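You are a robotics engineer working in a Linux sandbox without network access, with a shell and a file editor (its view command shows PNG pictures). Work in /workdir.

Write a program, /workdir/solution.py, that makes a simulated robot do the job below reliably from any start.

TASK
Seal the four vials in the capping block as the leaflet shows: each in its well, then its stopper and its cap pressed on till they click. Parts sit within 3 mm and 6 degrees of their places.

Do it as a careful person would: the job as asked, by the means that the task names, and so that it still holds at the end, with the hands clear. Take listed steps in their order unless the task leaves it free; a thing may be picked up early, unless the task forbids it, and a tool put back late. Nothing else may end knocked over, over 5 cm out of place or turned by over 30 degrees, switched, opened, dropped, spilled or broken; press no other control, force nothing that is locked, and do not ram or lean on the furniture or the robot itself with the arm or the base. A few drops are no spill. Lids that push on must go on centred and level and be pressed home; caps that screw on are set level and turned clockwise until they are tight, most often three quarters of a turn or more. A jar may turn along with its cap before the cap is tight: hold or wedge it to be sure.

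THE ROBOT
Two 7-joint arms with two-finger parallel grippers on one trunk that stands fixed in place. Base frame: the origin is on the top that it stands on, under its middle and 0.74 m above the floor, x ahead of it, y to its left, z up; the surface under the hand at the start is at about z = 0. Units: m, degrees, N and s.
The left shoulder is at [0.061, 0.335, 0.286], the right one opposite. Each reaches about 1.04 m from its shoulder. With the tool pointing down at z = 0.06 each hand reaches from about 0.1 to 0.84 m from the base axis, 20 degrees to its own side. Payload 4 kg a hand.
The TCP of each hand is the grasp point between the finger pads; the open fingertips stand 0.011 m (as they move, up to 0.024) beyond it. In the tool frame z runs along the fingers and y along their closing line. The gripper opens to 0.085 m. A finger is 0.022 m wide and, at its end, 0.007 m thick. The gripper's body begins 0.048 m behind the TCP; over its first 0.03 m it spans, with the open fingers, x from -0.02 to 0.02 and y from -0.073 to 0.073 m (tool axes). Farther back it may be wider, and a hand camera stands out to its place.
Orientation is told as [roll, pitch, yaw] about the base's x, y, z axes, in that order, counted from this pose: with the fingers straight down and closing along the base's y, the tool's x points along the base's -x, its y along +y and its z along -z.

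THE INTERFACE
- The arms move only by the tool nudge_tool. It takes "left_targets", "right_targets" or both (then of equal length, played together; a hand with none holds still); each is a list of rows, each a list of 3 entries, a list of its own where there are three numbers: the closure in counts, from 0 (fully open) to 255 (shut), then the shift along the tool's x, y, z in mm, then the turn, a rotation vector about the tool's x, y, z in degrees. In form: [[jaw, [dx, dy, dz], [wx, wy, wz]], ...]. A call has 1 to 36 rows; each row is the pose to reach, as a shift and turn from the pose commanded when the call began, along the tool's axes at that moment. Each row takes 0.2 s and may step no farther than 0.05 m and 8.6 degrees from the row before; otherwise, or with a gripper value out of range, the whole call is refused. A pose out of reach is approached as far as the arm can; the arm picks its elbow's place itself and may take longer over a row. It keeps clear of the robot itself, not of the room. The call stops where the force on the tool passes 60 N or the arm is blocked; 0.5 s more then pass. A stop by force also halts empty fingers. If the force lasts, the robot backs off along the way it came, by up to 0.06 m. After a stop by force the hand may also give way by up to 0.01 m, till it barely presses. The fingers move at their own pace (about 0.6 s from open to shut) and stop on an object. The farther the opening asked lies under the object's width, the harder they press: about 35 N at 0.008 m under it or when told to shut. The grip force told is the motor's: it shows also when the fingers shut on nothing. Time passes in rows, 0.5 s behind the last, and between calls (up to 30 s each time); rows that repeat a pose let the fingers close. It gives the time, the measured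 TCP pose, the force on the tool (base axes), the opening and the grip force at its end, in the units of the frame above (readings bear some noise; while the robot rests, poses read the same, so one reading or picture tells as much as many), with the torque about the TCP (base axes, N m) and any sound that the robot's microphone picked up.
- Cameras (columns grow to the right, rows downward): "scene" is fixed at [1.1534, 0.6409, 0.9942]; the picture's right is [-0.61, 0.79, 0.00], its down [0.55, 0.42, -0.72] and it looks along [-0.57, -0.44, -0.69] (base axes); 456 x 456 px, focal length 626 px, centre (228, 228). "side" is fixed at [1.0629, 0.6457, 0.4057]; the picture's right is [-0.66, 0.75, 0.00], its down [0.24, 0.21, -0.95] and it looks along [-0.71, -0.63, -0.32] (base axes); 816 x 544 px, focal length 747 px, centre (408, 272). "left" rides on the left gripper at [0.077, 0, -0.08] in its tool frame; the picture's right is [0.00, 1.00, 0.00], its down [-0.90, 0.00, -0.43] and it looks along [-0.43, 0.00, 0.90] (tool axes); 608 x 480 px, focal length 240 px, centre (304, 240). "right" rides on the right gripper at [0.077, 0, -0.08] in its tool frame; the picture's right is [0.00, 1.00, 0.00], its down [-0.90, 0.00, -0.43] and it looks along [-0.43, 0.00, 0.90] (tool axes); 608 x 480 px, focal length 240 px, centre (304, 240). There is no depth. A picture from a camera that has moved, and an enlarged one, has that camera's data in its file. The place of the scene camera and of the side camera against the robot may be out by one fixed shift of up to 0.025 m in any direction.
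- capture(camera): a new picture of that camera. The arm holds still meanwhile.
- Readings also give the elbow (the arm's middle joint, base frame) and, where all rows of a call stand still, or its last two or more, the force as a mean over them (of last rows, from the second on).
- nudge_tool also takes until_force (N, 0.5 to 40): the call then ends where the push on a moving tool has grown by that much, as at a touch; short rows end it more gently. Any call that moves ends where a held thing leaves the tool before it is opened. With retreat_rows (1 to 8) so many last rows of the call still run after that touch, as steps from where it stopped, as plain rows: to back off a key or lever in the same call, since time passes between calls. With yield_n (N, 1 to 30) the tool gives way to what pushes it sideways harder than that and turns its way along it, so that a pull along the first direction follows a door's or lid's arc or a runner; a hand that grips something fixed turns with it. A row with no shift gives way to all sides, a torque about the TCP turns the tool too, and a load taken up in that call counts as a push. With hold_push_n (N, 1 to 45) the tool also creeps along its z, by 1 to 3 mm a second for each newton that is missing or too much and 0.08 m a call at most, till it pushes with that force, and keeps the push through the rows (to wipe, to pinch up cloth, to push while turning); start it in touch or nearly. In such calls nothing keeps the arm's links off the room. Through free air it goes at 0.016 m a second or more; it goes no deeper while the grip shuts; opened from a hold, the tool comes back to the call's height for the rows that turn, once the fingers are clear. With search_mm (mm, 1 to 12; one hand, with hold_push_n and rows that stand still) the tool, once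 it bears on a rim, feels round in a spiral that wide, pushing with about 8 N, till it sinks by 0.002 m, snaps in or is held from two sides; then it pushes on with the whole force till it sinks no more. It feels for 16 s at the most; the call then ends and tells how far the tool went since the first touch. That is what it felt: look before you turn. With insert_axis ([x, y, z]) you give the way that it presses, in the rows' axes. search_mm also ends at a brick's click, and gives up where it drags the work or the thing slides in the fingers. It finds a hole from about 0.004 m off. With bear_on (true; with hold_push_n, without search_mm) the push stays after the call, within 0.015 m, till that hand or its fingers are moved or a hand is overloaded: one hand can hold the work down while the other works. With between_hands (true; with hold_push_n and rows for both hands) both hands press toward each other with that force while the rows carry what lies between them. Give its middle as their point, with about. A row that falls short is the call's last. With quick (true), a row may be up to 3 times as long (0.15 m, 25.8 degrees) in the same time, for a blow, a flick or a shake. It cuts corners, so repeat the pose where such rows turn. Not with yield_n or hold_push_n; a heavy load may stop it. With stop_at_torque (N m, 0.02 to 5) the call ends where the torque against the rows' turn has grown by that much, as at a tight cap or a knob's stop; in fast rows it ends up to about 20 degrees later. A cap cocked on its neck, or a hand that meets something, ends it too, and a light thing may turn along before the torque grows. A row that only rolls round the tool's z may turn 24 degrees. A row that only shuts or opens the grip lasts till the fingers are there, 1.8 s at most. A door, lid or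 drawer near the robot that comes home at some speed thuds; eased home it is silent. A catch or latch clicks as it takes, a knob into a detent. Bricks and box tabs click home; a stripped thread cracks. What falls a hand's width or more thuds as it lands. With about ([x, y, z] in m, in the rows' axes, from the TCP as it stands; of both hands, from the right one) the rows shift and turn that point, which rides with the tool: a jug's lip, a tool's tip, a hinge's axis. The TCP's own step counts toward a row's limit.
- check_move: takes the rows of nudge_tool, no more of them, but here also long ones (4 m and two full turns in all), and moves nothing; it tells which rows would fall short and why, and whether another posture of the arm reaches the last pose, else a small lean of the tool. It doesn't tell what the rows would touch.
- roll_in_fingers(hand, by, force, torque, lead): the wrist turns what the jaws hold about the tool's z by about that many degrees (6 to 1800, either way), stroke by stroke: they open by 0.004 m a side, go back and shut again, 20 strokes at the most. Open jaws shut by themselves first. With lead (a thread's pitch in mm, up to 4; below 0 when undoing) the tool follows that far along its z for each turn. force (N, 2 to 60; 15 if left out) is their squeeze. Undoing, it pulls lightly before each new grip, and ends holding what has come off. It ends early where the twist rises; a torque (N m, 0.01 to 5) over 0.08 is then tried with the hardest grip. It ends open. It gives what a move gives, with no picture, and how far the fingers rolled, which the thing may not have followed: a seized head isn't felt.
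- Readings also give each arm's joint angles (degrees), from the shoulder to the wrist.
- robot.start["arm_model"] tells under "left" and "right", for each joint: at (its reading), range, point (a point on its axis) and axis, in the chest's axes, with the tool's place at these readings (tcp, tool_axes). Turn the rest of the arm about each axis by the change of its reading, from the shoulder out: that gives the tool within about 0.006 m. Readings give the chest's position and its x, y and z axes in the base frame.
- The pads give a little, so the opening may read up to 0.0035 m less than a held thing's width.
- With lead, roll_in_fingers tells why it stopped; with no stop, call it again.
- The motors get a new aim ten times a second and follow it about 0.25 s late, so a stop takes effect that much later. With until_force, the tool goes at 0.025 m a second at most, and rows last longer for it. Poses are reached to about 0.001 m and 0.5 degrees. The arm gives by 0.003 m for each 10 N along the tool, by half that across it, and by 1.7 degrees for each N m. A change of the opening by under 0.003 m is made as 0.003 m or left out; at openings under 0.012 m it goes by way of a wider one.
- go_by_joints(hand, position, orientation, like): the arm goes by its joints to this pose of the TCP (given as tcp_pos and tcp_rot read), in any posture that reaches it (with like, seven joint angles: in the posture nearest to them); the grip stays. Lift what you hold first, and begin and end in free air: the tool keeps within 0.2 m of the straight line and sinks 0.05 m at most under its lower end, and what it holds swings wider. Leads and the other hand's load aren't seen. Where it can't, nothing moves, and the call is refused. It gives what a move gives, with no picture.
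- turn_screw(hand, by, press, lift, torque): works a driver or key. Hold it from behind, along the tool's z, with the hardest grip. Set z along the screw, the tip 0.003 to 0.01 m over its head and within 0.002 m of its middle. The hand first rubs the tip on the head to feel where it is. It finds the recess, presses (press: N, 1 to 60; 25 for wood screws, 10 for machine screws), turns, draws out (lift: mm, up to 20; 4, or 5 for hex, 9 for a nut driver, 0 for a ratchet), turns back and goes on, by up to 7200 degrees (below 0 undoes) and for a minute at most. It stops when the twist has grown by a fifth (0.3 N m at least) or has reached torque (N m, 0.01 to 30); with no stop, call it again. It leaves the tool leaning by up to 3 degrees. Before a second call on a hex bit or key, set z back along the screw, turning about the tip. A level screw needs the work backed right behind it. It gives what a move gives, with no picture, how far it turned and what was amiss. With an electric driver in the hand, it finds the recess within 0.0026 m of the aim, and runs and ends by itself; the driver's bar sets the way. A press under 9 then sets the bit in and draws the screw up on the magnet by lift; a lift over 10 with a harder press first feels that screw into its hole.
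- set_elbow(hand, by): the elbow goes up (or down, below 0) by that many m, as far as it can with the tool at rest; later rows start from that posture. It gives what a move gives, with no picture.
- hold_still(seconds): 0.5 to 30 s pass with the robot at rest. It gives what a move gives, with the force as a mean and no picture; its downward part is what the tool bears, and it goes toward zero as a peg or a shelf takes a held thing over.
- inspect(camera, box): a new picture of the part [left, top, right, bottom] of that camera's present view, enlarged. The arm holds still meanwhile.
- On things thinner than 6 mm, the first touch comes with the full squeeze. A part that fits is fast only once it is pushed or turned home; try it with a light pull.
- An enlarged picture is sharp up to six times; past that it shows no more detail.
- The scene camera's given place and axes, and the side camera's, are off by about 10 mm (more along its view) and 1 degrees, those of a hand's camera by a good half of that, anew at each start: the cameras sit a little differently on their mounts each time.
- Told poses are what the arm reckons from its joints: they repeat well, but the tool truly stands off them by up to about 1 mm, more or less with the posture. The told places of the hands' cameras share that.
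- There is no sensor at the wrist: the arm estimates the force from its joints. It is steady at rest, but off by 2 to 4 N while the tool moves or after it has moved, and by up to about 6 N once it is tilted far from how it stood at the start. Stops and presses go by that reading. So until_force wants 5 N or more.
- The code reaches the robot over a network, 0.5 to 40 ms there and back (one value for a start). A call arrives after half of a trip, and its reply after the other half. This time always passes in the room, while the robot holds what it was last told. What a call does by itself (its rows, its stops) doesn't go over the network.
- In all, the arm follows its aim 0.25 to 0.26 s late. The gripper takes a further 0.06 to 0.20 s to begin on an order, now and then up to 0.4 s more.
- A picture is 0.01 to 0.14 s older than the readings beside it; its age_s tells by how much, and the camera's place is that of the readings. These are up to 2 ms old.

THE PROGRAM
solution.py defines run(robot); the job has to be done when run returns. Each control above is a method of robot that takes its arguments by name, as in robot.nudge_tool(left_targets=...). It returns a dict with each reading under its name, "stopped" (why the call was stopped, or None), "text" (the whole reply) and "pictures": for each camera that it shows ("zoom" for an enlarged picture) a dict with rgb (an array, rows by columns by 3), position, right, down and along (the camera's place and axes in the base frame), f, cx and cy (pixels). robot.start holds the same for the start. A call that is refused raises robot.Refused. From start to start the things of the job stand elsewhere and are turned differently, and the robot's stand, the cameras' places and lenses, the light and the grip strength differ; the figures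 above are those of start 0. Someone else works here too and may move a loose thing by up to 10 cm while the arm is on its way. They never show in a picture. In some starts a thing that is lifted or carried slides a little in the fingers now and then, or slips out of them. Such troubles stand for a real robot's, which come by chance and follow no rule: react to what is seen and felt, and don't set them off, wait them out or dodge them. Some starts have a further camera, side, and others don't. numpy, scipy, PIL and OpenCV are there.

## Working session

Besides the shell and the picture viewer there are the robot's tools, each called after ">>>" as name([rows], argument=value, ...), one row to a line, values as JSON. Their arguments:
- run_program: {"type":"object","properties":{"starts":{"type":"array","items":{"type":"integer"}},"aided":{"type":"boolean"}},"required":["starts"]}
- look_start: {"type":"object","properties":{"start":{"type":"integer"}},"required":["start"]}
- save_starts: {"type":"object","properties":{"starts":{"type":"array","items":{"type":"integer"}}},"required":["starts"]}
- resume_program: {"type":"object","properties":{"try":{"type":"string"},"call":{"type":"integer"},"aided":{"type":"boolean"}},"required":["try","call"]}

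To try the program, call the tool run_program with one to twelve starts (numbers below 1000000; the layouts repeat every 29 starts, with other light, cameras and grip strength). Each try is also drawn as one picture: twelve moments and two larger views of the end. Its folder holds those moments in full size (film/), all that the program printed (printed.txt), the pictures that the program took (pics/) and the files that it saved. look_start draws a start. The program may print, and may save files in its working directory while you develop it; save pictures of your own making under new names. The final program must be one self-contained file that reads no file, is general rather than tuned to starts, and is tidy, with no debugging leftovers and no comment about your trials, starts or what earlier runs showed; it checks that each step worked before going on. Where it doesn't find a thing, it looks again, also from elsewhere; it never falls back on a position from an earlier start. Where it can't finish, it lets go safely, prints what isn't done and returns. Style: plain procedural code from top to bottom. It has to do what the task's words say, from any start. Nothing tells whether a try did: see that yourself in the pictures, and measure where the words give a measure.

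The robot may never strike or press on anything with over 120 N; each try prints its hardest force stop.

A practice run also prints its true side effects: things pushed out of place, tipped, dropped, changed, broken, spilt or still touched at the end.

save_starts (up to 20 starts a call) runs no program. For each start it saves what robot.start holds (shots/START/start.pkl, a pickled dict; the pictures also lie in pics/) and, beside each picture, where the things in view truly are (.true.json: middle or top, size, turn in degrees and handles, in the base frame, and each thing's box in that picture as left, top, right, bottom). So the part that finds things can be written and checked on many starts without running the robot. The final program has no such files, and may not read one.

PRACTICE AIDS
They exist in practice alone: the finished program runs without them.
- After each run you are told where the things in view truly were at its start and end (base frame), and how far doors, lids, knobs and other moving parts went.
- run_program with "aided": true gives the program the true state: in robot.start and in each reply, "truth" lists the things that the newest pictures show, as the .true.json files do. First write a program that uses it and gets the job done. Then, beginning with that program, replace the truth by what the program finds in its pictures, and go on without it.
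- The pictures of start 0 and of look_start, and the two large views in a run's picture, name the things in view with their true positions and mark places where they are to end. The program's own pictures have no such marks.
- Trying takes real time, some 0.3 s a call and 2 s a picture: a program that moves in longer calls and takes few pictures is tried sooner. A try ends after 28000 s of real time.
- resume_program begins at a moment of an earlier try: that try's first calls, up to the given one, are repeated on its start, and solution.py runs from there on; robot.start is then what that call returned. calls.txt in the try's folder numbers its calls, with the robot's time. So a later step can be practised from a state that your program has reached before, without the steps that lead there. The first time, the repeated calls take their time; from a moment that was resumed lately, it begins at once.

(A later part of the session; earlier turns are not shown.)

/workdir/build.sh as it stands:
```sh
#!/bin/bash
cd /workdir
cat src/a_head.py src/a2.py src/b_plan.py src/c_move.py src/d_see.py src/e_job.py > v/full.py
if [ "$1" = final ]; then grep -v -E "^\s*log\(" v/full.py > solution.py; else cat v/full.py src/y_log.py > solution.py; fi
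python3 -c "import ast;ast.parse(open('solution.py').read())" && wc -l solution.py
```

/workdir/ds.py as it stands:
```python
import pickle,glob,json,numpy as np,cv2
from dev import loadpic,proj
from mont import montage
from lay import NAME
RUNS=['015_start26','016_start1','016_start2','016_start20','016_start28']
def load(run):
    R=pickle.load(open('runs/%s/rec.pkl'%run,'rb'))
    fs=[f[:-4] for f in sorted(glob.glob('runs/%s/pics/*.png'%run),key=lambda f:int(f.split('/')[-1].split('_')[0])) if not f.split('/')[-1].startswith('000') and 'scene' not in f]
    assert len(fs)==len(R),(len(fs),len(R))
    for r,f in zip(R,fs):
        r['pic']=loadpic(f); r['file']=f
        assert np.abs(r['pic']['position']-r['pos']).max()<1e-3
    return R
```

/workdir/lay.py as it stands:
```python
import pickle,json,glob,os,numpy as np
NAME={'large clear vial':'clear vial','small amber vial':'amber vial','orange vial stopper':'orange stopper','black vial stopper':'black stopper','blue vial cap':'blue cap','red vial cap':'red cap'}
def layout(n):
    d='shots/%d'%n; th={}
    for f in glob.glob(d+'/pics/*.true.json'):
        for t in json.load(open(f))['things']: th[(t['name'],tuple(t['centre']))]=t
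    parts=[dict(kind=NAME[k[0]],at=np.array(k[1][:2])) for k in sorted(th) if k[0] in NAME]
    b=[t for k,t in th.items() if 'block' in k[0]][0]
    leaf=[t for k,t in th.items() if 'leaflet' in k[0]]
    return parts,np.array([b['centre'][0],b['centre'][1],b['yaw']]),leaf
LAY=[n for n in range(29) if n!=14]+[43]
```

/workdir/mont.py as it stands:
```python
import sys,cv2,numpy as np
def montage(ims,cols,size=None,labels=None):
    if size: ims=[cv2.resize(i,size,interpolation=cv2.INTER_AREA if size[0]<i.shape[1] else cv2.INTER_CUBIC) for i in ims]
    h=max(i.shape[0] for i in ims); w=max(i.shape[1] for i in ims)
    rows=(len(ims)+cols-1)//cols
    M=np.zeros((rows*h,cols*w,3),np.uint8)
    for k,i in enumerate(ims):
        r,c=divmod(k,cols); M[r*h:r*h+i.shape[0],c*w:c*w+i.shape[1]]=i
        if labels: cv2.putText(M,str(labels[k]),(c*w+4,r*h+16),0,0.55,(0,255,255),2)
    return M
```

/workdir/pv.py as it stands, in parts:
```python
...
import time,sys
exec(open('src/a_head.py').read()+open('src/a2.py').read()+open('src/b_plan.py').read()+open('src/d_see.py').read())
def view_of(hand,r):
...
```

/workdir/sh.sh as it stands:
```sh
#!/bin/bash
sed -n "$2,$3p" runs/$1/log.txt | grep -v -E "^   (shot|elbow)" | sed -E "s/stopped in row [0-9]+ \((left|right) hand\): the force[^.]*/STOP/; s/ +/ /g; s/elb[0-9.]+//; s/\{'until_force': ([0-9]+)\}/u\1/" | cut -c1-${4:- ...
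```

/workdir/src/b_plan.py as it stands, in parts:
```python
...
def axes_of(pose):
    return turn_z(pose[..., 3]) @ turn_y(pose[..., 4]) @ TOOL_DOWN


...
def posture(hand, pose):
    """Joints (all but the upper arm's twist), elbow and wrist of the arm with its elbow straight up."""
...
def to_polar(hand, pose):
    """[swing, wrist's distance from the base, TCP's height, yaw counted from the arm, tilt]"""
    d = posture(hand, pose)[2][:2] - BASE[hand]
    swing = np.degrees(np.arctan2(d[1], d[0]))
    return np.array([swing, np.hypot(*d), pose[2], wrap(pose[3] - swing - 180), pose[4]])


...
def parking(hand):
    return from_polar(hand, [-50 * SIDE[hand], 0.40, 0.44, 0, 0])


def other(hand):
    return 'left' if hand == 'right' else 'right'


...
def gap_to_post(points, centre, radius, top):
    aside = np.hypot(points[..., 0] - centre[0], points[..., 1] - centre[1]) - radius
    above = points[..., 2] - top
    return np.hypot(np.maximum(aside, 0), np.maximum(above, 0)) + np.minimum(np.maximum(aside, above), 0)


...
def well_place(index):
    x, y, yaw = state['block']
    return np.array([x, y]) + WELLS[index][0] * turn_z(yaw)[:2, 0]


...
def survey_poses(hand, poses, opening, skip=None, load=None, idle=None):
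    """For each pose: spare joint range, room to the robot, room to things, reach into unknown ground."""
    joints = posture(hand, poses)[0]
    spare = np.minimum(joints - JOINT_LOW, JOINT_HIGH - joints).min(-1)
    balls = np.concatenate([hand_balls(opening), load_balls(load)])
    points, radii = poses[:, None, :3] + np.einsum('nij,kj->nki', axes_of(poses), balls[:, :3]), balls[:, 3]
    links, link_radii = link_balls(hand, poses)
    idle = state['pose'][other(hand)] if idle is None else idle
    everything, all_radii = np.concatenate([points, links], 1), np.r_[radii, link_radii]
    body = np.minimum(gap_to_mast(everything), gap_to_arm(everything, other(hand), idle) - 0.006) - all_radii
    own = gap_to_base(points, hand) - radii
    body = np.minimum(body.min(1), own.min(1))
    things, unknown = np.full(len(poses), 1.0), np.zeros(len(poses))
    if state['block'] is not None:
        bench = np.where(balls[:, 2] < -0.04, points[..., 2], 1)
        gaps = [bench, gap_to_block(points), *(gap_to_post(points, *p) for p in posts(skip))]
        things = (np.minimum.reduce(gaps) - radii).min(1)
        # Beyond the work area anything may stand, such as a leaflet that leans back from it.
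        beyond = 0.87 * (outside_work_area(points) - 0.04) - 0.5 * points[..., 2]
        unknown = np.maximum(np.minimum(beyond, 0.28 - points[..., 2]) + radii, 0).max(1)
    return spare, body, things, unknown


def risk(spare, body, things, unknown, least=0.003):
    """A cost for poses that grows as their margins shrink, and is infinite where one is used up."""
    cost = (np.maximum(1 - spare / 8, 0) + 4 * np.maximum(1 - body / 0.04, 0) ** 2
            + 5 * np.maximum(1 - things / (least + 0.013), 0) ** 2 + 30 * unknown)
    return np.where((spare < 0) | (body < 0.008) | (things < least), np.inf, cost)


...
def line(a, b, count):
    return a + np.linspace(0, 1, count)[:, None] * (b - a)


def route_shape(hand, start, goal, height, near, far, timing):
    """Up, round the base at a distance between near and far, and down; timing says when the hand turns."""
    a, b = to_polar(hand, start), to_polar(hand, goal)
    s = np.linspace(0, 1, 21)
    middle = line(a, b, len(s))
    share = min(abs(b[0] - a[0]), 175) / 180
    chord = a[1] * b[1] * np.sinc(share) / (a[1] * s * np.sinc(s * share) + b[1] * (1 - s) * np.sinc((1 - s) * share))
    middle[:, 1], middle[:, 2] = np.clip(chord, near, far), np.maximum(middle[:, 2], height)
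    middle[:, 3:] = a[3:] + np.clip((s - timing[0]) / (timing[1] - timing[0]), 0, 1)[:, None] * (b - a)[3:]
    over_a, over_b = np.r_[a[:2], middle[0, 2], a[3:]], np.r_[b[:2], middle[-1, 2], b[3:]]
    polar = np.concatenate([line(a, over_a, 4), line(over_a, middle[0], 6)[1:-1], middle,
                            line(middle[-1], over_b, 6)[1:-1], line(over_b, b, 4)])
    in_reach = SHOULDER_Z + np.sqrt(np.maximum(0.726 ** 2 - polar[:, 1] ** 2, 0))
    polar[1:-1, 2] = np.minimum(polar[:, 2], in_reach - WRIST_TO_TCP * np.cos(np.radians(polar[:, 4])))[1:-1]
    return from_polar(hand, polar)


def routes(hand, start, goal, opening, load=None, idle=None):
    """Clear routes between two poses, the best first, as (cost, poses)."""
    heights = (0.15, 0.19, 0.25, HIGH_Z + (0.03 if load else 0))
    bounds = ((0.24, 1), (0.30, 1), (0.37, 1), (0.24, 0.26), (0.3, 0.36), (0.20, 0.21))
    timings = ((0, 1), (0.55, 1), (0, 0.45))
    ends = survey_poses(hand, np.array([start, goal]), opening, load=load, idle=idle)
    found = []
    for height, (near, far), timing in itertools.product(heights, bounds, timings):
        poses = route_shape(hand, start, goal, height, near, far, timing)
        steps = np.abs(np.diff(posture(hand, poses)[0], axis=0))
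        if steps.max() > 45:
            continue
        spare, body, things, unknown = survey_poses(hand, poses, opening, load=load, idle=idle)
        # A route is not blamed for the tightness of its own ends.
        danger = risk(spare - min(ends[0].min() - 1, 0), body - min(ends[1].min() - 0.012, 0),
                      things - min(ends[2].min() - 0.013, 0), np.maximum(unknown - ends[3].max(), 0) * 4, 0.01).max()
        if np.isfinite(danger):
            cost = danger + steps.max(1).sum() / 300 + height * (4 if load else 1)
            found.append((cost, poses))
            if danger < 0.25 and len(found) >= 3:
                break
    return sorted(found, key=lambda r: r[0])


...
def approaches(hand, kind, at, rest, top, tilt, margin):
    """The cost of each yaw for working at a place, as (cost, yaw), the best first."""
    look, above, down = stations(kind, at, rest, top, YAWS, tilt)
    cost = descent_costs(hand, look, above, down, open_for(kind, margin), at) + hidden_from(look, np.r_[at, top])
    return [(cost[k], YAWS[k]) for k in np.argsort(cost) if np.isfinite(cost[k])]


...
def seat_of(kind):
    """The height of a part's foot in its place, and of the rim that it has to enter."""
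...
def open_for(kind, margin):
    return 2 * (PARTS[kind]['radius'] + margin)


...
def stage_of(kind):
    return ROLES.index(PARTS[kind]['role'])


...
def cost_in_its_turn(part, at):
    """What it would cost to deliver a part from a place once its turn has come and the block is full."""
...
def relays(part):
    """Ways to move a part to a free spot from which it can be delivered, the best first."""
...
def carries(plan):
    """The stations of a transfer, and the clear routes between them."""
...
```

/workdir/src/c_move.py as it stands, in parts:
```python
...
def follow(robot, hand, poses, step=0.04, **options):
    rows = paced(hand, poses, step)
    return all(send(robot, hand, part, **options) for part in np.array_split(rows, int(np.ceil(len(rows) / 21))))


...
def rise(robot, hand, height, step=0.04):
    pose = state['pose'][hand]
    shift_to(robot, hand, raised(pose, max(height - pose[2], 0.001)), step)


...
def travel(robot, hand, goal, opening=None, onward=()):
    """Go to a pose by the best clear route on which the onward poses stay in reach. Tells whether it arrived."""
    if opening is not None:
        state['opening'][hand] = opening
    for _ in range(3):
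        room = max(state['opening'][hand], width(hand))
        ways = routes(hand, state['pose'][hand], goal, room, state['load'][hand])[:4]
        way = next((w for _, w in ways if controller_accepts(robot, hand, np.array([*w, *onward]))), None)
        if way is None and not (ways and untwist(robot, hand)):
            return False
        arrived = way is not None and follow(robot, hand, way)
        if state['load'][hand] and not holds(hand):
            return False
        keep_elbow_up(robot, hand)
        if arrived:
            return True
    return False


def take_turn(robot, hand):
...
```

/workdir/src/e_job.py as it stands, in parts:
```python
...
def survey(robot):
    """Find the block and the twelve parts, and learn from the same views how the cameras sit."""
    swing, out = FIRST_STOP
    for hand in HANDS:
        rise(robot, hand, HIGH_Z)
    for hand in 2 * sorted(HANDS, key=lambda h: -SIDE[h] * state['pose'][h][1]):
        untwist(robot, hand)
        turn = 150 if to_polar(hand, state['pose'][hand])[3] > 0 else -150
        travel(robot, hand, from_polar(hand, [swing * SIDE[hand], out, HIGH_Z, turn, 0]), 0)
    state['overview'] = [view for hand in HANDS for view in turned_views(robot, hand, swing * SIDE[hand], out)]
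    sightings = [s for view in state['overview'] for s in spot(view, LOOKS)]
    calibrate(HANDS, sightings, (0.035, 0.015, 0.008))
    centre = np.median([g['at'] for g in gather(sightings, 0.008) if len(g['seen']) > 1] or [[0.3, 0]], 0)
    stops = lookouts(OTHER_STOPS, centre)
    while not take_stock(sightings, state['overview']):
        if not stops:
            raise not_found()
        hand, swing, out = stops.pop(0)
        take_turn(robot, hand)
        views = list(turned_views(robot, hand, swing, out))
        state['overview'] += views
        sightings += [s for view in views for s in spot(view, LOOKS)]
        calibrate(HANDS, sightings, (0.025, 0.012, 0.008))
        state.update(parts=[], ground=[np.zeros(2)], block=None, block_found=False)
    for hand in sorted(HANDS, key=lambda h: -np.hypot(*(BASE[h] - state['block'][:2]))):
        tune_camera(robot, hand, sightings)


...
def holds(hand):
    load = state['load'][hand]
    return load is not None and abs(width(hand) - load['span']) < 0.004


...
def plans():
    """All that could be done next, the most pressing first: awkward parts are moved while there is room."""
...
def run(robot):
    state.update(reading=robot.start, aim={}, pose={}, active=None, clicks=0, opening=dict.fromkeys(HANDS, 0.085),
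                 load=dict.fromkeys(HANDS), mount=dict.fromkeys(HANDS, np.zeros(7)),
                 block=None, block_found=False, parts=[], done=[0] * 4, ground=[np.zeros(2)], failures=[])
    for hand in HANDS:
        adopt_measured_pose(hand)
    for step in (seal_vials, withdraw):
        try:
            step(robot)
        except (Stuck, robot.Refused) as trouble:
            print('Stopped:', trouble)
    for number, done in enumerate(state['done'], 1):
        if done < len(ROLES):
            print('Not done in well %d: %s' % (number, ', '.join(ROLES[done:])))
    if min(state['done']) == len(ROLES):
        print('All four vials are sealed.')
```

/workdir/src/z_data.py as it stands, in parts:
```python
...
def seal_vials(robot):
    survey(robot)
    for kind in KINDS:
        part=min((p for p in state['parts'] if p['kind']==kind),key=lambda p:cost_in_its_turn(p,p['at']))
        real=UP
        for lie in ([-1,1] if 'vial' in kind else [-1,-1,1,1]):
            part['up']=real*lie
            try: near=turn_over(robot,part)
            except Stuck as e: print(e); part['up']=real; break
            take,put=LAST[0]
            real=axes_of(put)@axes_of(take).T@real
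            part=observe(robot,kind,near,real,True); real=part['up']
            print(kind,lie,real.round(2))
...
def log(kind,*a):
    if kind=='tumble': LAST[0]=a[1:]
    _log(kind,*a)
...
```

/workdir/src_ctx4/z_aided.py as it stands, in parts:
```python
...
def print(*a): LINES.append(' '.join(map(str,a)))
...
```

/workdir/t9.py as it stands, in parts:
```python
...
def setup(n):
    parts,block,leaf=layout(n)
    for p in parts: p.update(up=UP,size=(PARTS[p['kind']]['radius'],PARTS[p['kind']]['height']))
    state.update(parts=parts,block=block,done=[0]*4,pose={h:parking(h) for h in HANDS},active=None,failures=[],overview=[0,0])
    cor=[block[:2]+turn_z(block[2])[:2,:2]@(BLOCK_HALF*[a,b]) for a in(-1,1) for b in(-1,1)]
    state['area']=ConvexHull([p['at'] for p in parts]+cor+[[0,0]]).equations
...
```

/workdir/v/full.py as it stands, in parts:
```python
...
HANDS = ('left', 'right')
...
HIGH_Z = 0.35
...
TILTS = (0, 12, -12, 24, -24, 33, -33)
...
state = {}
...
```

>>> run_program(starts=[0], aided=true)

```text
start 0: the program ran to its end; ended at 574 s after 456 calls; force stops 5, the hardest at 77 N; side effects: none; picture: runs/023_start0/film.png
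truly, at the start (base frame, m): vial capping block middle [0.375, 0.1, 0.013], turned -180.0 degrees; large clear vial middle [0.501, -0.038, 0.044], turned 48.0 degrees; small amber vial middle [0.576, 0.259, 0.035], turned 58.0 degrees; small amber vial middle [0.699, 0.227, 0.035], turned 179.0 degrees; large clear vial middle [0.713, -0.037, 0.044], turned -5.0 degrees; orange vial stopper middle [0.517, 0.18, 0.006], turned 51.0 degrees; blue vial cap middle [0.27, -0.052, 0.007], turned -53.0 degrees; black vial stopper middle [0.134, -0.035, 0.006], turned 95.0 degrees; red vial cap middle [0.27, 0.203, 0.007], turned 113.0 degrees; black vial stopper middle [0.073, 0.067, 0.006], turned -173.0 degrees; red vial cap middle [0.184, 0.105, 0.007], turned 78.0 degrees; orange vial stopper middle [0.012, -0.083, 0.006], turned 58.0 degrees; blue vial cap middle [0.406, 0.195, 0.007], turned -58.0 degrees; vial sealing leaflet middle [0.39, -0.241, 0.133], turned -174.0 degrees
truly, at the end (base frame, m): vial capping block middle [0.352, 0.169, 0.013], turned -152.0 degrees; large clear vial middle [0.544, 0.147, 0.044], turned 155.0 degrees; small amber vial middle [0.576, 0.259, 0.035], turned 58.0 degrees; small amber vial middle [0.699, 0.227, 0.035], turned 179.0 degrees; large clear vial middle [0.582, 0.001, 0.044], turned 40.0 degrees; orange vial stopper middle [0.527, 0.211, 0.006], turned -7.0 degrees; blue vial cap middle [0.244, 0.018, 0.007], turned -30.0 degrees; black vial stopper middle [0.134, -0.035, 0.006], turned 95.0 degrees; red vial cap middle [0.27, 0.203, 0.007], turned 113.0 degrees; black vial stopper middle [0.073, 0.067, 0.006], turned -173.0 degrees; red vial cap middle [0.184, 0.105, 0.007], turned 78.0 degrees; orange vial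 stopper middle [0.012, -0.083, 0.006], turned 58.0 degrees; blue vial cap middle [0.382, 0.249, 0.007], turned -69.0 degrees
clear vial -1 [0. 0. 1.]
clear vial 1 [0. 0. 1.]
blue cap -1 [0. 0. 1.]
blue cap -1 [0. 0. 1.]
blue cap 1 [0. 0. 1.]
blue cap 1 [0. 0. 1.]
orange stopper -1 [0. 0. 1.]
orange stopper -1 [0. 0. 1.]
orange stopper 1 [0. 0. 1.]
orange stopper 1 [0. 0. 1.]
Not done in well 1: vial, stopper, cap
Not done in well 2: vial, stopper, cap
Not done in well 3: vial, stopper, cap
Not done in well 4: vial, stopper, cap
```

```bash
cd /workdir && n=$(grep -n "TUMBLES" runs/023_start0/log.txt | head -1 | cut -d: -f1); ./sh.sh 023_start0 $n $((n+14)) 170; grep -E "NOTE|stopped" runs/023_start0/log.txt | cut -c1-200
```

```text
 TUMBLES clear vial [ 0.5 -0.038] [-0. -0. -1.] 4 [0.46 0.50 0.51]
 107.5 l n16 -> [ 0.317 0.636 0.44 230. 0. ] err [ 1.3 0.3 -0.5] F[0.1, -1.8, 1.2] w0.0000 g26  
 112.2 r n13 -> [ 0.376 -0.257 0.237 203.16 -8.517] err [ 0.2 -0.2 0. ] F[0.4, -0.9, 4.1] w0.0701 g1  
 113.7 r n13 -> [ 0.499 -0.031 0.12 277.5 -45. ] err [-153.9 -205.7 106.3] F[-0.8, 0.0, 7.0] w0.0707 g8  STOP
 114.8 r n11 -> [ 0.499 -0.031 0.12 277.5 -45. ] err [-132.3 -157.3 105.1] F[-2.5, 0.6, 2.5] w0.0696 g0  stopped in row 3 (right hand): the held thing left the tool; the 
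 116.0 r n11 -> [ 0.499 -0.031 0.12 277.5 -45. ] err [-104.9 -98.9 102.8] F[-1.3, -0.5, 7.2] w0.0715 g1  STOP
 117.4 r n9 -> [ 0.499 -0.031 0.12 277.5 -45. ] err [-100.2 -97.2 106.4] F[-2.5, 0.1, 9.6] w0.0701 g4  STOP
 118.6 r n10 -> [ 0.499 -0.031 0.12 277.5 -45. ] err [-75.6 -42.2 103.4] F[0.2, 0.8, 7.7] w0.0712 g2  STOP
 119.7 r n7 -> [ 0.499 -0.031 0.12 277.5 -45. ] err [-69.1 -46.6 106.4] F[-1.5, -1.8, 8.1] w0.0704 g1  STOP
 121.0 r n20 -> [ 0.317 -0.636 0.44 130. 0. ] err [ 113.4 559.4 -134.5] F[-1.1, 1.1, 1.4] w0.0000 g28  stopped in row 3 (right hand): the held thing left the tool; the co
 125.3 r n19 -> [ 0.317 -0.636 0.44 130. 0. ] err [-0.1 -0.9 0.5] F[-0.5, 1.1, 1.4] w0.0000 g28  
 130.4 l n21 -> [ 0.506 -0.034 0.12 210. -45. ] err [-0.1 -0.8 -1.5] F[-2.2, -2.3, 0.8] w0.0696 g0  
 TUMBLE left [ 0.51 -0.03 0.05 -150. -45. ] [ 0.61 0.08 0.03 157.5 45. ]
 132.2 l n9 u12 -> [ 0.506 -0.034 0.05 -150. -45. ] err [-0.5 -0.2 46.5] F[-2.5, -2.1, -0.3] w0.0691 g0  STOP
 113.7 r n13  -> [  0.499  -0.031   0.12  277.5   -45.   ] err [-153.9 -205.7  106.3] F[-0.8, 0.0, 7.0] w0.0707 g8 elb0.361 stopped in row 5 (right hand): the force on the tool passed its limit at 75 
 114.8 r n11  -> [  0.499  -0.031   0.12  277.5   -45.   ] err [-132.3 -157.3  105.1] F[-2.5, 0.6, 2.5] w0.0696 g0 elb0.344 stopped in row 3 (right hand): the held thing left the tool; the commanded p
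 116.0 r n11  -> [  0.499  -0.031   0.12  277.5   -45.   ] err [-104.9  -98.9  102.8] F[-1.3, -0.5, 7.2] w0.0715 g1 elb0.314 stopped in row 4 (right hand): the force on the tool passed its limit at 76
 117.4 r n9  -> [  0.499  -0.031   0.12  277.5   -45.   ] err [-100.2  -97.2  106.4] F[-2.5, 0.1, 9.6] w0.0701 g4 elb0.295 stopped in row 4 (right hand): the force on the tool passed its limit at 70 N
 118.6 r n10  -> [  0.499  -0.031   0.12  277.5   -45.   ] err [-75.6 -42.2 103.4] F[0.2, 0.8, 7.7] w0.0712 g2 elb0.269 stopped in row 4 (right hand): the force on the tool passed its limit at 73 N (t
 119.7 r n7  -> [  0.499  -0.031   0.12  277.5   -45.   ] err [-69.1 -46.6 106.4] F[-1.5, -1.8, 8.1] w0.0704 g1 elb0.248 stopped in row 3 (right hand): the force on the tool passed its limit at 77 N (
 121.0 r n20  -> [  0.317  -0.636   0.44  130.      0.   ] err [ 113.4  559.4 -134.5] F[-1.1, 1.1, 1.4] w0.0000 g28 elb0.220 stopped in row 3 (right hand): the held thing left the tool; the commanded 
 132.2 l n9 {'until_force': 12} -> [   0.506   -0.034    0.05  -150.     -45.   ] err [-0.5 -0.2 46.5] F[-2.5, -2.1, -0.3] w0.0691 g0 elb0.043 stopped in row 4 (left hand): the force on the tool chang
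  NOTE clear vial [0.71 -0.04 0.04] 0 -5.00 [-0.924  0.383  0.   ]
 178.5 l n7 {'until_force': 7} -> [   0.577   -0.003    0.048 -135.      25.   ] err [0.6 0.4 4.5] F[1.5, 1.0, 2.2] w0.0488 g35 elb0.024 stopped in row 7 (left hand): the force on the tool changed by 
  NOTE clear vial [0.58 0.00 0.04] 0 40.00 [-0. -0.  1.]
 222.8 l n9 {'until_force': 12} -> [   0.41     0.2      0.027 -135.     -45.   ] err [ 0.   0.  21.1] F[-2.2, -0.5, 1.4] w0.0563 g0 elb0.034 stopped in row 8 (left hand): the force on the tool change
  NOTE blue cap [0.38 0.25 0.01] 0 -69.00 [-0.924  0.383  0.   ]
 277.5 r n9 {'until_force': 12} -> [   0.378    0.242    0.027 -120.      45.   ] err [-1.1  0.2 21.1] F[3.4, -0.3, 2.2] w0.0563 g0 elb0.050 stopped in row 8 (right hand): the force on the tool change
  NOTE blue cap [0.38 0.25 0.01] 0 -69.00 [ 0.966 -0.259  0.   ]
 321.0 r n9 {'until_force': 12} -> [0.382 0.249 0.026 0.    0.   ] err [-0.1  0.  20. ] F[-0.4, -0.2, 5.2] w0.0568 g1 elb0.059 stopped in row 9 (right hand): the force on the tool changed by as much a
  NOTE blue cap [0.38 0.25 0.01] 0 -69.00 [0. 0. 1.]
 363.4 r n9 {'until_force': 12} -> [0.382 0.249 0.026 0.    0.   ] err [-0.5  0.5 20.2] F[-0.6, -0.6, 3.9] w0.0560 g0 elb0.063 stopped in row 9 (right hand): the force on the tool changed by as much a
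  NOTE blue cap [0.38 0.25 0.01] 0 -69.00 [0. 0. 1.]
 415.6 l n9 {'until_force': 12} -> [  0.517   0.173   0.031  97.5   -35.   ] err [ 1.1 -0.  62.9] F[0.6, -2.7, 6.3] w0.0579 g19 elb0.049 stopped in row 3 (left hand): the force on the tool changed by 
  NOTE orange stopper [0.53 0.21 0.01] 0 -7.00 [0.866 0.5   0.   ]
 456.6 l n9 {'until_force': 12} -> [  0.531   0.204   0.029 120.    -45.   ] err [ 0.3 -0.2 46.4] F[1.1, -1.9, 2.3] w0.0515 g0 elb0.034 stopped in row 5 (left hand): the force on the tool changed by a
  NOTE orange stopper [0.53 0.21 0.01] 0 -7.00 [-0.924  0.383  0.   ]
 491.1 l n9 {'until_force': 12} -> [  0.527   0.211   0.028 180.      0.   ] err [ 1.   0.1 36.7] F[-1.2, -1.9, 0.7] w0.0515 g0 elb0.052 stopped in row 6 (left hand): the force on the tool changed by 
  NOTE orange stopper [0.53 0.21 0.01] 0 -7.00 [0. 0. 1.]
 536.1 l n9 {'until_force': 12} -> [  0.527   0.211   0.028 180.      0.   ] err [ 0.7  0.  35.9] F[-1.0, -1.7, 1.2] w0.0509 g0 elb0.045 stopped in row 6 (left hand): the force on the tool changed by 
  NOTE orange stopper [0.53 0.21 0.01] 0 -7.00 [0. 0. 1.]
```

```bash
cd /workdir && python3 - <<'EOF'
from ds import *
R=load('023_start0'); last=None
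for k,r in enumerate(R):
    for t in r['truth'] or []:
        if 'block' in t['name'] and (last is None or np.abs(np.array(t['centre'])-last).max()>0.002): print(k,t['centre'],t['yaw']); last=np.array(t['centre'])
EOF
grep -n "shot 20$" -B12 runs/023_start0/log.txt | cut -c1-150 | sed -E 's/ +/ /g'; ls runs/023_start0/film; python3 -c "
import cv2;im=cv2.imread('runs/023_start0/film.png');print(im.shape);cv2.imwrite('v/c.png',im[:im.shape[0]*45//100])"
```

```text
0 [0.375, 0.1, 0.013] -180.0
20 [0.352, 0.169, 0.013] -152.0
69- 117.4 r n9 -> [ 0.499 -0.031 0.12 277.5 -45. ] err [-100.2 -97.2 106.4] F[-2.5, 0.1, 9.6] w0.0701 g4 elb0.295 stopped in row 4 (right 
70- 118.6 r n10 -> [ 0.499 -0.031 0.12 277.5 -45. ] err [-75.6 -42.2 103.4] F[0.2, 0.8, 7.7] w0.0712 g2 elb0.269 stopped in row 4 (right han
71- 119.7 r n7 -> [ 0.499 -0.031 0.12 277.5 -45. ] err [-69.1 -46.6 106.4] F[-1.5, -1.8, 8.1] w0.0704 g1 elb0.248 stopped in row 3 (right ha
72- 121.0 r n20 -> [ 0.317 -0.636 0.44 130. 0. ] err [ 113.4 559.4 -134.5] F[-1.1, 1.1, 1.4] w0.0000 g28 elb0.220 stopped in row 3 (righ
73- 125.3 r n19 -> [ 0.317 -0.636 0.44 130. 0. ] err [-0.1 -0.9 0.5] F[-0.5, 1.1, 1.4] w0.0000 g28 elb0.035 
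74- 130.4 l n21 -> [ 0.506 -0.034 0.12 210. -45. ] err [-0.1 -0.8 -1.5] F[-2.2, -2.3, 0.8] w0.0696 g0 elb0.037 
75- TUMBLE left [ 0.51 -0.03 0.05 -150. -45. ] [ 0.61 0.08 0.03 157.5 45. ]
76- 132.2 l n9 {'until_force': 12} -> [ 0.506 -0.034 0.05 -150. -45. ] err [-0.5 -0.2 46.5] F[-2.5, -2.1, -0.3] w0.0691 g0 elb0.043 stop
77- 132.9 l n1 -> [ 0.505 -0.034 0.097 -150. -45. ] err [0.2 0.1 0.2] F[-2.5, -2.0, -0.3] w0.0691 g0 elb0.036 
78- 134.4 l n4 -> [ 0.505 -0.034 0.167 -150. -45. ] err [ 0. -0.3 0.8] F[-2.1, -1.7, 0.0] w0.0691 g0 elb0.032 
79- 137.9 l n12 -> [ 0.486 -0.018 0.35 290.704 0. ] err [0.1 0.2 1.1] F[-0.6, -1.2, 0.6] w0.0000 g26 elb0.094 
80- elbow [[0.243 0.18 0.634] [0.21 0.13 0.63]]
81: shot 20
00_0s.png
01_24s.png
02_59s.png
03_86s.png
04_114s.png
05_146s.png
06_194s.png
07_244s.png
08_308s.png
09_384s.png
10_474s.png
11_574s.png
(1000, 1280, 3)
```

View /workdir/v/c.png

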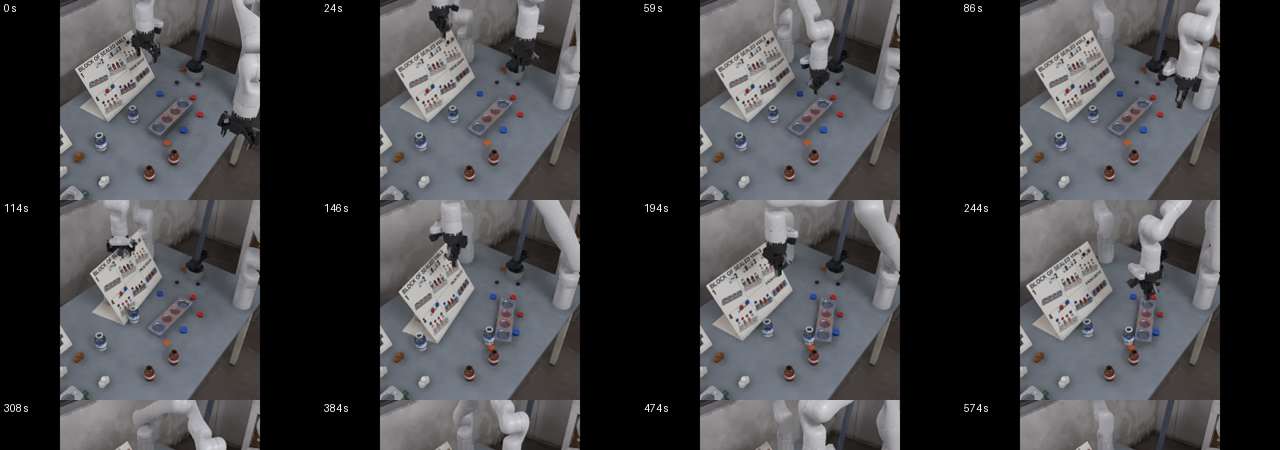

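```bash
cd /workdir && python3 - <<'EOF'
def sub(path, old, new, count=1):
    s=open(path).read(); assert s.count(old)>=1,(path,old); open(path,'w').write(s.replace(old,new,count))
B='src/b_plan.py'
sub(B,'''        unknown = np.maximum(np.minimum(beyond, 0.28 - points[..., 2]) + radii, 0).max(1)
''','''        depths = [np.minimum(beyond, 0.28 - points[..., 2]), *(-gap_to_post(points, *p) for p in state['bumps'])]
        unknown = np.maximum(np.maximum.reduce(depths) + radii, 0).max(1)
''')
sub(B,"(body < 0.008) | (things < least), np.inf, cost)","(body < 0.008) | (things < least) | (unknown > 0.045), np.inf, cost)")
sub(B,'''def route_shape(hand, start, goal, height, near, far, timing):
    """Up, round the base at a distance between near and far, and down; timing says when the hand turns."""''','''def route_shape(hand, start, goal, height, near, far, timing, tilted):
    """Up, round the base at a distance between near and far, and down.

    The timing says when the hand turns, and tilted how much of its tilt it keeps on the way."""''')
sub(B,'''    over_a, over_b = np.r_[a[:2], middle[0, 2], a[3:]], np.r_[b[:2], middle[-1, 2], b[3:]]
    polar = np.concatenate([line(a, over_a, 4), line(over_a, middle[0], 6)[1:-1], middle,
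                            line(middle[-1], over_b, 6)[1:-1], line(over_b, b, 4)])
''','''    middle[:, 4] *= tilted
    over_a, over_b = (to_polar(hand, np.r_[end[:2], on[2], end[3], on[4]])
                      for end, on in ((start, middle[0]), (goal, middle[-1])))
    polar = np.concatenate([line(a, over_a, 5), line(over_a, middle[0], 6)[1:-1], middle,
                            line(middle[-1], over_b, 6)[1:-1], line(over_b, b, 5)])
''')
sub(B,'''    ends = survey_poses(hand, np.array([start, goal]), opening, load=load, idle=idle)
    found = []
    for height, (near, far), timing in itertools.product(heights, bounds, timings):
        poses = route_shape(hand, start, goal, height, near, far, timing)
''','''    shares = (1,) if load or max(abs(start[4]), abs(goal[4])) < 15 else (1, 0)
    ends = survey_poses(hand, np.array([start, goal]), opening, load=load, idle=idle)
    found = []
    for height, (near, far), timing, tilted in itertools.product(heights, bounds, timings, shares):
        poses = route_shape(hand, start, goal, height, near, far, timing, tilted)
''')
sub(B,'''        danger = risk(spare - min(ends[0].min() - 1, 0), body - min(ends[1].min() - 0.012, 0),
                      things - min(ends[2].min() - 0.013, 0), np.maximum(unknown - ends[3].max(), 0) * 4, 0.01).max()
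''','''        close = np.linalg.norm(poses[:, None, :2] - [start[:2], goal[:2]], axis=-1) < 0.12
        danger = risk(spare - min(ends[0].min() - 1, 0), body - min(ends[1].min() - 0.012, 0),
                      things - min(ends[2].min() - 0.013, 0),
                      3 * np.maximum(unknown - (close * ends[3]).max(1), 0), 0.01).max()
''')
C='src/c_move.py'
sub(C,'''        arrived = way is not None and follow(robot, hand, way)
        if state['load'][hand] and not holds(hand):
            return False
''','''        arrived = way is not None and follow(robot, hand, way)
        if state['load'][hand] and not holds(hand):
            return False
        if way is not None and 'force' in str(state['reading']['stopped']):
            state['bumps'].append((state['pose'][hand][:2], 0.04, state['pose'][hand][2] + 0.03))
            log('note', 'bump', state['pose'][hand])
            rise(robot, hand, HIGH_Z, 0.02)
            return False
''')
sub('src/e_job.py',"ground=[np.zeros(2)], failures=[])","ground=[np.zeros(2)],\n                 failures=[], bumps=[])")
sub('t9.py',"failures=[],","failures=[],bumps=[],")
EOF
cat > t12.py <<'EOF'
# offline: whole sequence with routes, and the true clearance to the leaflet
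from t9 import *
from multiprocessing import Pool
exec(open('src/e_job.py').read().split('def plans():')[1].join(['def plans():','']).split('def withdraw')[0])
def one(n):
    setup(n); t0=time.time(); out=[]; skipped=0; worst=0; steps=0
    for p in state['parts']: p['cost']=None
    while min(state['done'])<3 and steps<25:
        steps+=1
        for plan in plans():
            take,put,ways=carries(plan); h=plan['hand']; kind=plan['part']['kind']
            if not ways: skipped+=1; continue
            o=other(h)
            if np.abs(state['pose'][o]-parking(o)).max()>1e-6:
                if not routes(o,state['pose'][o],parking(o),0): out.append('NO PARK')
                state['pose'][o]=parking(o)
            state['active']=h
            if not routes(h,state['pose'][h],take[0],open_for(kind,0.008)): skipped+=1; continue
            state['parts']=[p for p in state['parts'] if p is not plan['part']]
            if plan['well'] is None: state['parts'].append(dict(plan['part'],at=plan['target'],cost=None)); out.append('relay')
            else: state['done'][plan['well']]+=1
            state['pose'][h]=put[0]; worst=max(worst,plan['cost']); break
        else: out.append('STUCK %s'%state['done']); break
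    return '%d: %.0fs skipped %d worst %.1f %s'%(n,time.time()-t0,skipped,worst,' '.join(out))
if __name__=='__main__':
    print(' | '.join(Pool(2).map(one,[int(a) for a in sys.argv[1:]] or list(LAY),1)))
EOF
time python3 t12.py
```

```text
0: 15s skipped 0 worst 2.8  | 1: 14s skipped 0 worst 1.2  | 2: 20s skipped 0 worst 5.4 relay | 3: 15s skipped 0 worst 1.6  | 4: 73s skipped 4 worst 5.5 relay relay | 5: 18s skipped 0 worst 4.2  | 6: 15s skipped 0 worst 2.5  | 7: 18s skipped 0 worst 5.6 relay | 8: 19s skipped 0 worst 3.8 relay | 9: 18s skipped 0 worst 4.0 relay | 10: 18s skipped 0 worst 2.4  | 11: 19s skipped 1 worst 1.8  | 12: 19s skipped 1 worst 2.7  | 13: 17s skipped 0 worst 1.9  | 15: 15s skipped 0 worst 3.3 STUCK [2, 1, 2, 2] | 16: 18s skipped 0 worst 1.5  | 17: 16s skipped 0 worst 2.9  | 18: 18s skipped 0 worst 3.3  | 19: 59s skipped 96 worst 2.4 STUCK [2, 2, 2, 1] | 20: 40s skipped 0 worst 5.3 relay relay | 21: 16s skipped 0 worst 1.2  | 22: 17s skipped 0 worst 3.5  | 23: 19s skipped 0 worst 4.9 relay | 24: 17s skipped 0 worst 1.2  | 25: 37s skipped 0 worst 5.0 relay STUCK [2, 1, 2, 2] | 26: 16s skipped 0 worst 1.2  | 27: 17s skipped 0 worst 1.5  | 28: 20s skipped 0 worst 7.1 relay | 43: 20s skipped 0 worst 4.3 
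real	5m23.501s
user	10m35.127s
sys	0m0.248s
```

```bash
cd /workdir && cat > t13.py <<'EOF'
from t9 import *
import lay
def risk(spare, body, things, unknown, least=0.003):
    cost = (np.maximum(1 - spare / 8, 0) + 4 * np.maximum(1 - body / 0.04, 0) ** 2
            + 5 * np.maximum(1 - things / (least + 0.013), 0) ** 2 + 30 * unknown)
    return np.where((spare < 0) | (body < 0.008) | (things < least), np.inf, cost)
for n in (15,19,25):
    setup(n); print(n,state['block'],layout(n)[2])
    for p in state['parts']:
        if np.hypot(*p['at'])<0.13:
            c=cost_in_its_turn(p,p['at']); R=relays(p)
            print(' ',p['kind'],p['at'],'%.1f'%c)
            for t in R[:2]:
                take,put,ways=carries(t); S=survey_poses(t['hand'],np.array(take),open_for(p['kind'],.008),skip=p['at'],idle=parking(other(t['hand'])))
                r=routes(t['hand'],parking(t['hand']),take[0],open_for(p['kind'],.008))
                print('    %.1f'%t['cost'],t['hand'],t['tilt'],t['take'],t['target'],'unk',S[3]*1000,'body',S[1]*1000,'ways',len(ways),len(r),'wrist',posture(t['hand'],take[2])[2], [survey_poses(t['hand'],w,0.04)[3].max().round(3) for w in ways[:1]+[x[1] for x in r[:1]]])
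EOF
python3 t13.py
```

```text
15 [  0.23  -0.41 -83.  ] [{'name': 'vial sealing leaflet', 'centre': [0.556, -0.497, 0.133], 'size': [0.42, 0.193, 0.265], 'yaw': -84.0, 'tilt': 0, 'foot_top_z': [0.0, 0.265], 'box': [0, 105, 191, 334]}, {'name': 'syrup pump leaflet', 'centre': [0.549, 0.195, 0.133], 'size': [0.42, 0.193, 0.265], 'yaw': -90.0, 'tilt': 0, 'foot_top_z': [0.0, 0.265], 'box': [352, 117, 608, 401]}]
19 [  0.21   0.04 -92.  ] [{'name': 'vial sealing leaflet', 'centre': [0.529, 0.054, 0.133], 'size': [0.42, 0.193, 0.265], 'yaw': -91.0, 'tilt': 0, 'foot_top_z': [0.0, 0.265], 'box': [0, 144, 182, 393]}, {'name': 'syrup pump leaflet', 'centre': [0.549, 0.695, 0.133], 'size': [0.42, 0.193, 0.265], 'yaw': -90.0, 'tilt': 0, 'foot_top_z': [0.0, 0.265], 'box': [312, 156, 608, 443]}]
  orange stopper [0.08 0.02] 5.2
    5.3 right -24 -165.0 [0.3  0.24] unk [0. 0. 0.] body [17.2  12.12 12.33] ways 0 63 wrist [0.21 0.05 0.31] [np.float64(0.004)]
    5.8 right 24 15.0 [0.3  0.24] unk [0. 0. 0.] body [33.41 12.12 12.33] ways 0 8 wrist [0.21 0.05 0.31] [np.float64(0.0)]
25 [  0.21  -0.42 -87.  ] [{'name': 'syrup pump leaflet', 'centre': [0.549, 0.195, 0.133], 'size': [0.42, 0.193, 0.265], 'yaw': -90.0, 'tilt': 0, 'foot_top_z': [0.0, 0.265], 'box': [306, 110, 608, 313]}]
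```

```bash
cd /workdir && cat > t13.py <<'EOF'
from t9 import *
hard=risk
def risk(spare, body, things, unknown, least=0.003):
    cost = (np.maximum(1 - spare / 8, 0) + 4 * np.maximum(1 - body / 0.04, 0) ** 2
            + 5 * np.maximum(1 - things / (least + 0.013), 0) ** 2 + 30 * unknown)
    return np.where((spare < 0) | (body < 0.008) | (things < least), np.inf, cost)
import t9; t9.risk=risk
for n in (15,25,19):
    setup(n); print(n,state['block'])
    for p in state['parts']:
        c=cost_in_its_turn(p,p['at'])
        if c>3.5:
            R=relays(p)
            print(' ',p['kind'],p['at'],'%.1f'%c)
            for t in R[:3]:
                take,put,ways=carries(t); S=survey_poses(t['hand'],np.array(take),open_for(p['kind'],.008),skip=p['at'],idle=parking(other(t['hand'])))
                r=routes(t['hand'],parking(t['hand']),take[0],open_for(p['kind'],.008))
                print('    %.1f'%t['cost'],t['hand'],t['tilt'],t['take'],t['put'],t['target'],'unk',S[3]*1000,'body',S[1]*1000,'ways',len(ways),len(r))
    if n!=19:
      state['done']=[2,1,2,2]; state['parts']=[p for p in state['parts'] if stage_of(p['kind'])==2]
      for w in (1,2):
        for h in HANDS:
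          for tilt in TILTS[:5]:
            state['done']=[2,2,2,2]; state['done'][w]=1
            A=approaches(h,'black stopper',well_place(w),*seat_of('black stopper'),tilt,0.005)
            if A: print('   well',w,h,tilt,np.array(A[:2]).ravel())
EOF
python3 t13.py
```

```text
15 [  0.23  -0.41 -83.  ]
  amber vial [ 0.14 -0.1 ] 3.8
    4.8 left 0 105.0 127.5 [ 0.14 -0.2 ] unk [0. 0. 0.] body [72.43 73.02 63.59] ways 3 31
    4.9 left 0 135.0 127.5 [ 0.14 -0.2 ] unk [0. 0. 0.] body [88.26 91.72 55.71] ways 3 31
    4.9 left 0 105.0 -157.5 [ 0.14 -0.2 ] unk [0. 0. 0.] body [72.43 73.02 63.59] ways 3 31
  amber vial [ 0.25 -0.09] 3.7
    4.8 left 0 120.0 127.5 [ 0.14 -0.2 ] unk [0. 0. 0.] body [156.06 152.26 145.56] ways 3 31
    4.9 left 0 150.0 127.5 [ 0.14 -0.2 ] unk [0. 0. 0.] body [169.47 161.5  140.91] ways 3 31
    4.9 left 0 120.0 -157.5 [ 0.14 -0.2 ] unk [0. 0. 0.] body [156.06 152.26 145.56] ways 3 31
   well 1 left 12 [ 0.1  52.5   0.11 60.  ]
   well 1 left -12 [   0.13 -112.5     0.13 -105.  ]
   well 1 left 24 [ 0.18 82.5   0.2  75.  ]
   well 1 left -24 [   0.15  -97.5     0.18 -105.  ]
   well 1 right -12 [  1.25 165.     1.25 157.5 ]
   well 1 right 24 [  1.03 -75.     1.2  -67.5 ]
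   well 1 right -24 [  0.22 165.     0.23 157.5 ]
   well 2 left 24 [ 0.18 90.    0.19 82.5 ]
   well 2 left -24 [   0.13  -97.5     0.14 -105.  ]
   well 2 right 12 [  0.71 -67.5    0.8  -75.  ]
   well 2 right -12 [  0.49 142.5    0.5  150.  ]
   well 2 right 24 [  0.5  -97.5    0.55  30.  ]
   well 2 right -24 [  0.22 120.     0.24 112.5 ]
25 [  0.21  -0.42 -87.  ]
  black stopper [-0.03 -0.32] inf
    8.1 right -33 -22.5 120.0 [ 0.34 -0.4 ] unk [54.26 51.96 60.74] body [46.22 20.45 20.45] ways 0 0
    8.8 right -33 -22.5 120.0 [ 0.34 -0.56] unk [54.26 51.96 60.74] body [46.22 20.45 20.45] ways 0 0
    8.8 right -33 -22.5 90.0 [ 0.1 -0.6] unk [54.26 51.96 60.74] body [46.22 20.45 20.45] ways 0 0
  orange stopper [ 0.08 -0.42] inf
    5.0 right -33 105.0 120.0 [ 0.34 -0.4 ] unk [0. 0. 0.] body [68.3  43.11 43.11] ways 45 3
    5.9 right -33 105.0 97.5 [ 0.1 -0.6] unk [0. 0. 0.] body [68.3  43.11 43.11] ways 45 3
    5.9 right -33 105.0 120.0 [ 0.34 -0.56] unk [0. 0. 0.] body [68.3  43.11 43.11] ways 45 3
  amber vial [ 0.1 -0.1] 4.3
    5.3 right -12 -97.5 135.0 [ 0.34 -0.4 ] unk [0. 0. 0.] body [62.16 52.01 33.85] ways 4 13
    5.4 right -12 -97.5 -150.0 [ 0.34 -0.4 ] unk [0. 0. 0.] body [62.16 52.01 33.85] ways 4 13
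    5.5 right -12 -97.5 90.0 [ 0.34 -0.4 ] unk [0. 0. 0.] body [62.16 52.01 33.85] ways 3 13
  amber vial [ 0.36 -0.33] 3.6
    5.1 right 0 135.0 120.0 [ 0.34 -0.4 ] unk [0. 0. 0.] body [188.44 200.5  203.46] ways 3 3
    5.1 right 0 -120.0 -135.0 [ 0.34 -0.4 ] unk [0. 0. 0.] body [181.87 192.1  196.71] ways 3 3
    5.2 right 0 135.0 90.0 [ 0.34 -0.4 ] unk [0. 0. 0.] body [188.44 200.5  203.46] ways 3 3
   well 1 left 12 [ 0.1 52.5  0.1 45. ]
   well 1 left -12 [   0.14 -120.      0.15 -127.5 ]
   well 1 left 24 [ 0.2  75.    0.21 67.5 ]
   well 1 left -24 [   0.18 -105.      0.19 -112.5 ]
   well 1 right 24 [  1.15 -82.5    1.19 -75.  ]
   well 1 right -24 [  0.23 157.5    0.23 165.  ]
   well 2 left 24 [ 0.2  82.5   0.21 75.  ]
   well 2 left -24 [   0.12  -97.5     0.14 -105.  ]
   well 2 right 12 [  0.83 -75.     0.93 -82.5 ]
   well 2 right -12 [  0.58 142.5    0.59 135.  ]
   well 2 right 24 [   0.59 -105.      0.6    30.  ]
   well 2 right -24 [  0.22 120.     0.23 112.5 ]
19 [  0.21   0.04 -92.  ]
  orange stopper [0.08 0.02] 5.2
    5.3 right -24 -165.0 15.0 [0.3  0.24] unk [0. 0. 0.] body [17.2  12.12 12.33] ways 0 72
    5.8 right 24 15.0 -165.0 [0.3  0.24] unk [0. 0. 0.] body [33.41 12.12 12.33] ways 0 11
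    6.1 right -33 -165.0 15.0 [0.3  0.24] unk [0. 0. 0.] body [25.75 12.86 19.8 ] ways 0 72
```

```bash
cd /workdir && python3 - <<'EOF'
def sub(path, old, new, count=1):
    s=open(path).read(); assert s.count(old)>=1,(path,old); open(path,'w').write(s.replace(old,new,count))
B='src/b_plan.py'
sub(B,"(unknown > 0.045)","(unknown > 0.08)")
sub(B,'''def route_shape(hand, start, goal, height, near, far, timing, tilted):
    """Up, round the base at a distance between near and far, and down.

    The timing says when the hand turns, and tilted how much of its tilt it keeps on the way."""
    a, b = to_polar(hand, start), to_polar(hand, goal)
''','''def route_shape(hand, start, goal, height, near, far, timing, manner):
    """Up, round the base at a distance between near and far, and down; timing says when the hand turns.

    A tilted hand rises 'straight' up, or 'slanting' along its fingers, or straight up and comes 'level' meanwhile."""
    ends = np.array([start, goal])
    overs = ends.copy()
    overs[:, 2] = np.maximum(ends[:, 2], height)
    if manner == 'slanting':
        overs[:, :2] += (overs - ends)[:, 2:3] * axes_of(ends)[:, :2, 2] / axes_of(ends)[:, 2:, 2]
    if manner == 'level':
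        overs[:, 4] = 0
    a, b = (to_polar(hand, over) for over in overs)
''')
sub(B,'''    middle[:, 1], middle[:, 2] = np.clip(chord, near, far), np.maximum(middle[:, 2], height)
''','''    middle[:, 1] = np.clip(chord, near, far)
''')
sub(B,'''    middle[:, 4] *= tilted
    over_a, over_b = (to_polar(hand, np.r_[end[:2], on[2], end[3], on[4]])
                      for end, on in ((start, middle[0]), (goal, middle[-1])))
    polar = np.concatenate([line(a, over_a, 5), line(over_a, middle[0], 6)[1:-1], middle,
                            line(middle[-1], over_b, 6)[1:-1], line(over_b, b, 5)])
''','''    polar = np.concatenate([line(to_polar(hand, start), a, 6), line(a, middle[0], 6)[1:-1], middle,
                            line(middle[-1], b, 6)[1:-1], line(b, to_polar(hand, goal), 6)])
''')
sub(B,'''    shares = (1,) if load or max(abs(start[4]), abs(goal[4])) < 15 else (1, 0)
''','''    manners = ('straight', 'slanting', 'level')[:1 if max(abs(start[4]), abs(goal[4])) < 15 else 2 if load else 3]
''')
sub(B,"timing, tilted in itertools.product(heights, bounds, timings, shares):\n        poses = route_shape(hand, start, goal, height, near, far, timing, tilted)","timing, manner in itertools.product(heights, bounds, timings, manners):\n        poses = route_shape(hand, start, goal, height, near, far, timing, manner)")
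sub(B,"3 * np.maximum(unknown - (close","5 * np.maximum(unknown - (close")
EOF
time python3 t12.py 4 15 19 25 2 20 28 7
```

```text
4: 74s skipped 0 worst 5.5 relay relay | 15: 15s skipped 0 worst 3.3 STUCK [2, 1, 2, 2] | 19: 21s skipped 0 worst 4.7 relay | 25: 69s skipped 33 worst 8.7 relay relay | 2: 20s skipped 0 worst 5.4 relay | 20: 36s skipped 0 worst 5.3 relay relay | 28: 18s skipped 0 worst 7.1 relay | 7: 18s skipped 0 worst 5.6 relay
real	2m21.451s
user	4m28.277s
sys	0m0.213s
```

```bash
cd /workdir && python3 -c "
from t9 import *
print([(n,len(layout(n)[0])) for n in LAY if len(layout(n)[0])!=12])"
python3 - <<'EOF'
s=open('/workdir/src/z_data.py').read()
s=s.replace("            part['up']=real*lie\n","            part['up']=real*lie; FAKE[0]='vial' in kind and real[2]>0.9\n")
s+='''
FAKE=[False]; _mh=middle_height; _tum=tumbles
def tumbles(fallen,target):
    global middle_height
    if FAKE[0]: middle_height=lambda k,l: _mh(k,l)+(0.012 if l>170 else 0)
    try: return _tum(fallen,target)
    finally: middle_height=_mh
'''
open('/workdir/src/z_data.py','w').write(s)
EOF
./build.sh; cat src/z_data.py >> solution.py
```

```text
[(15, 11)]
1465 solution.py
```

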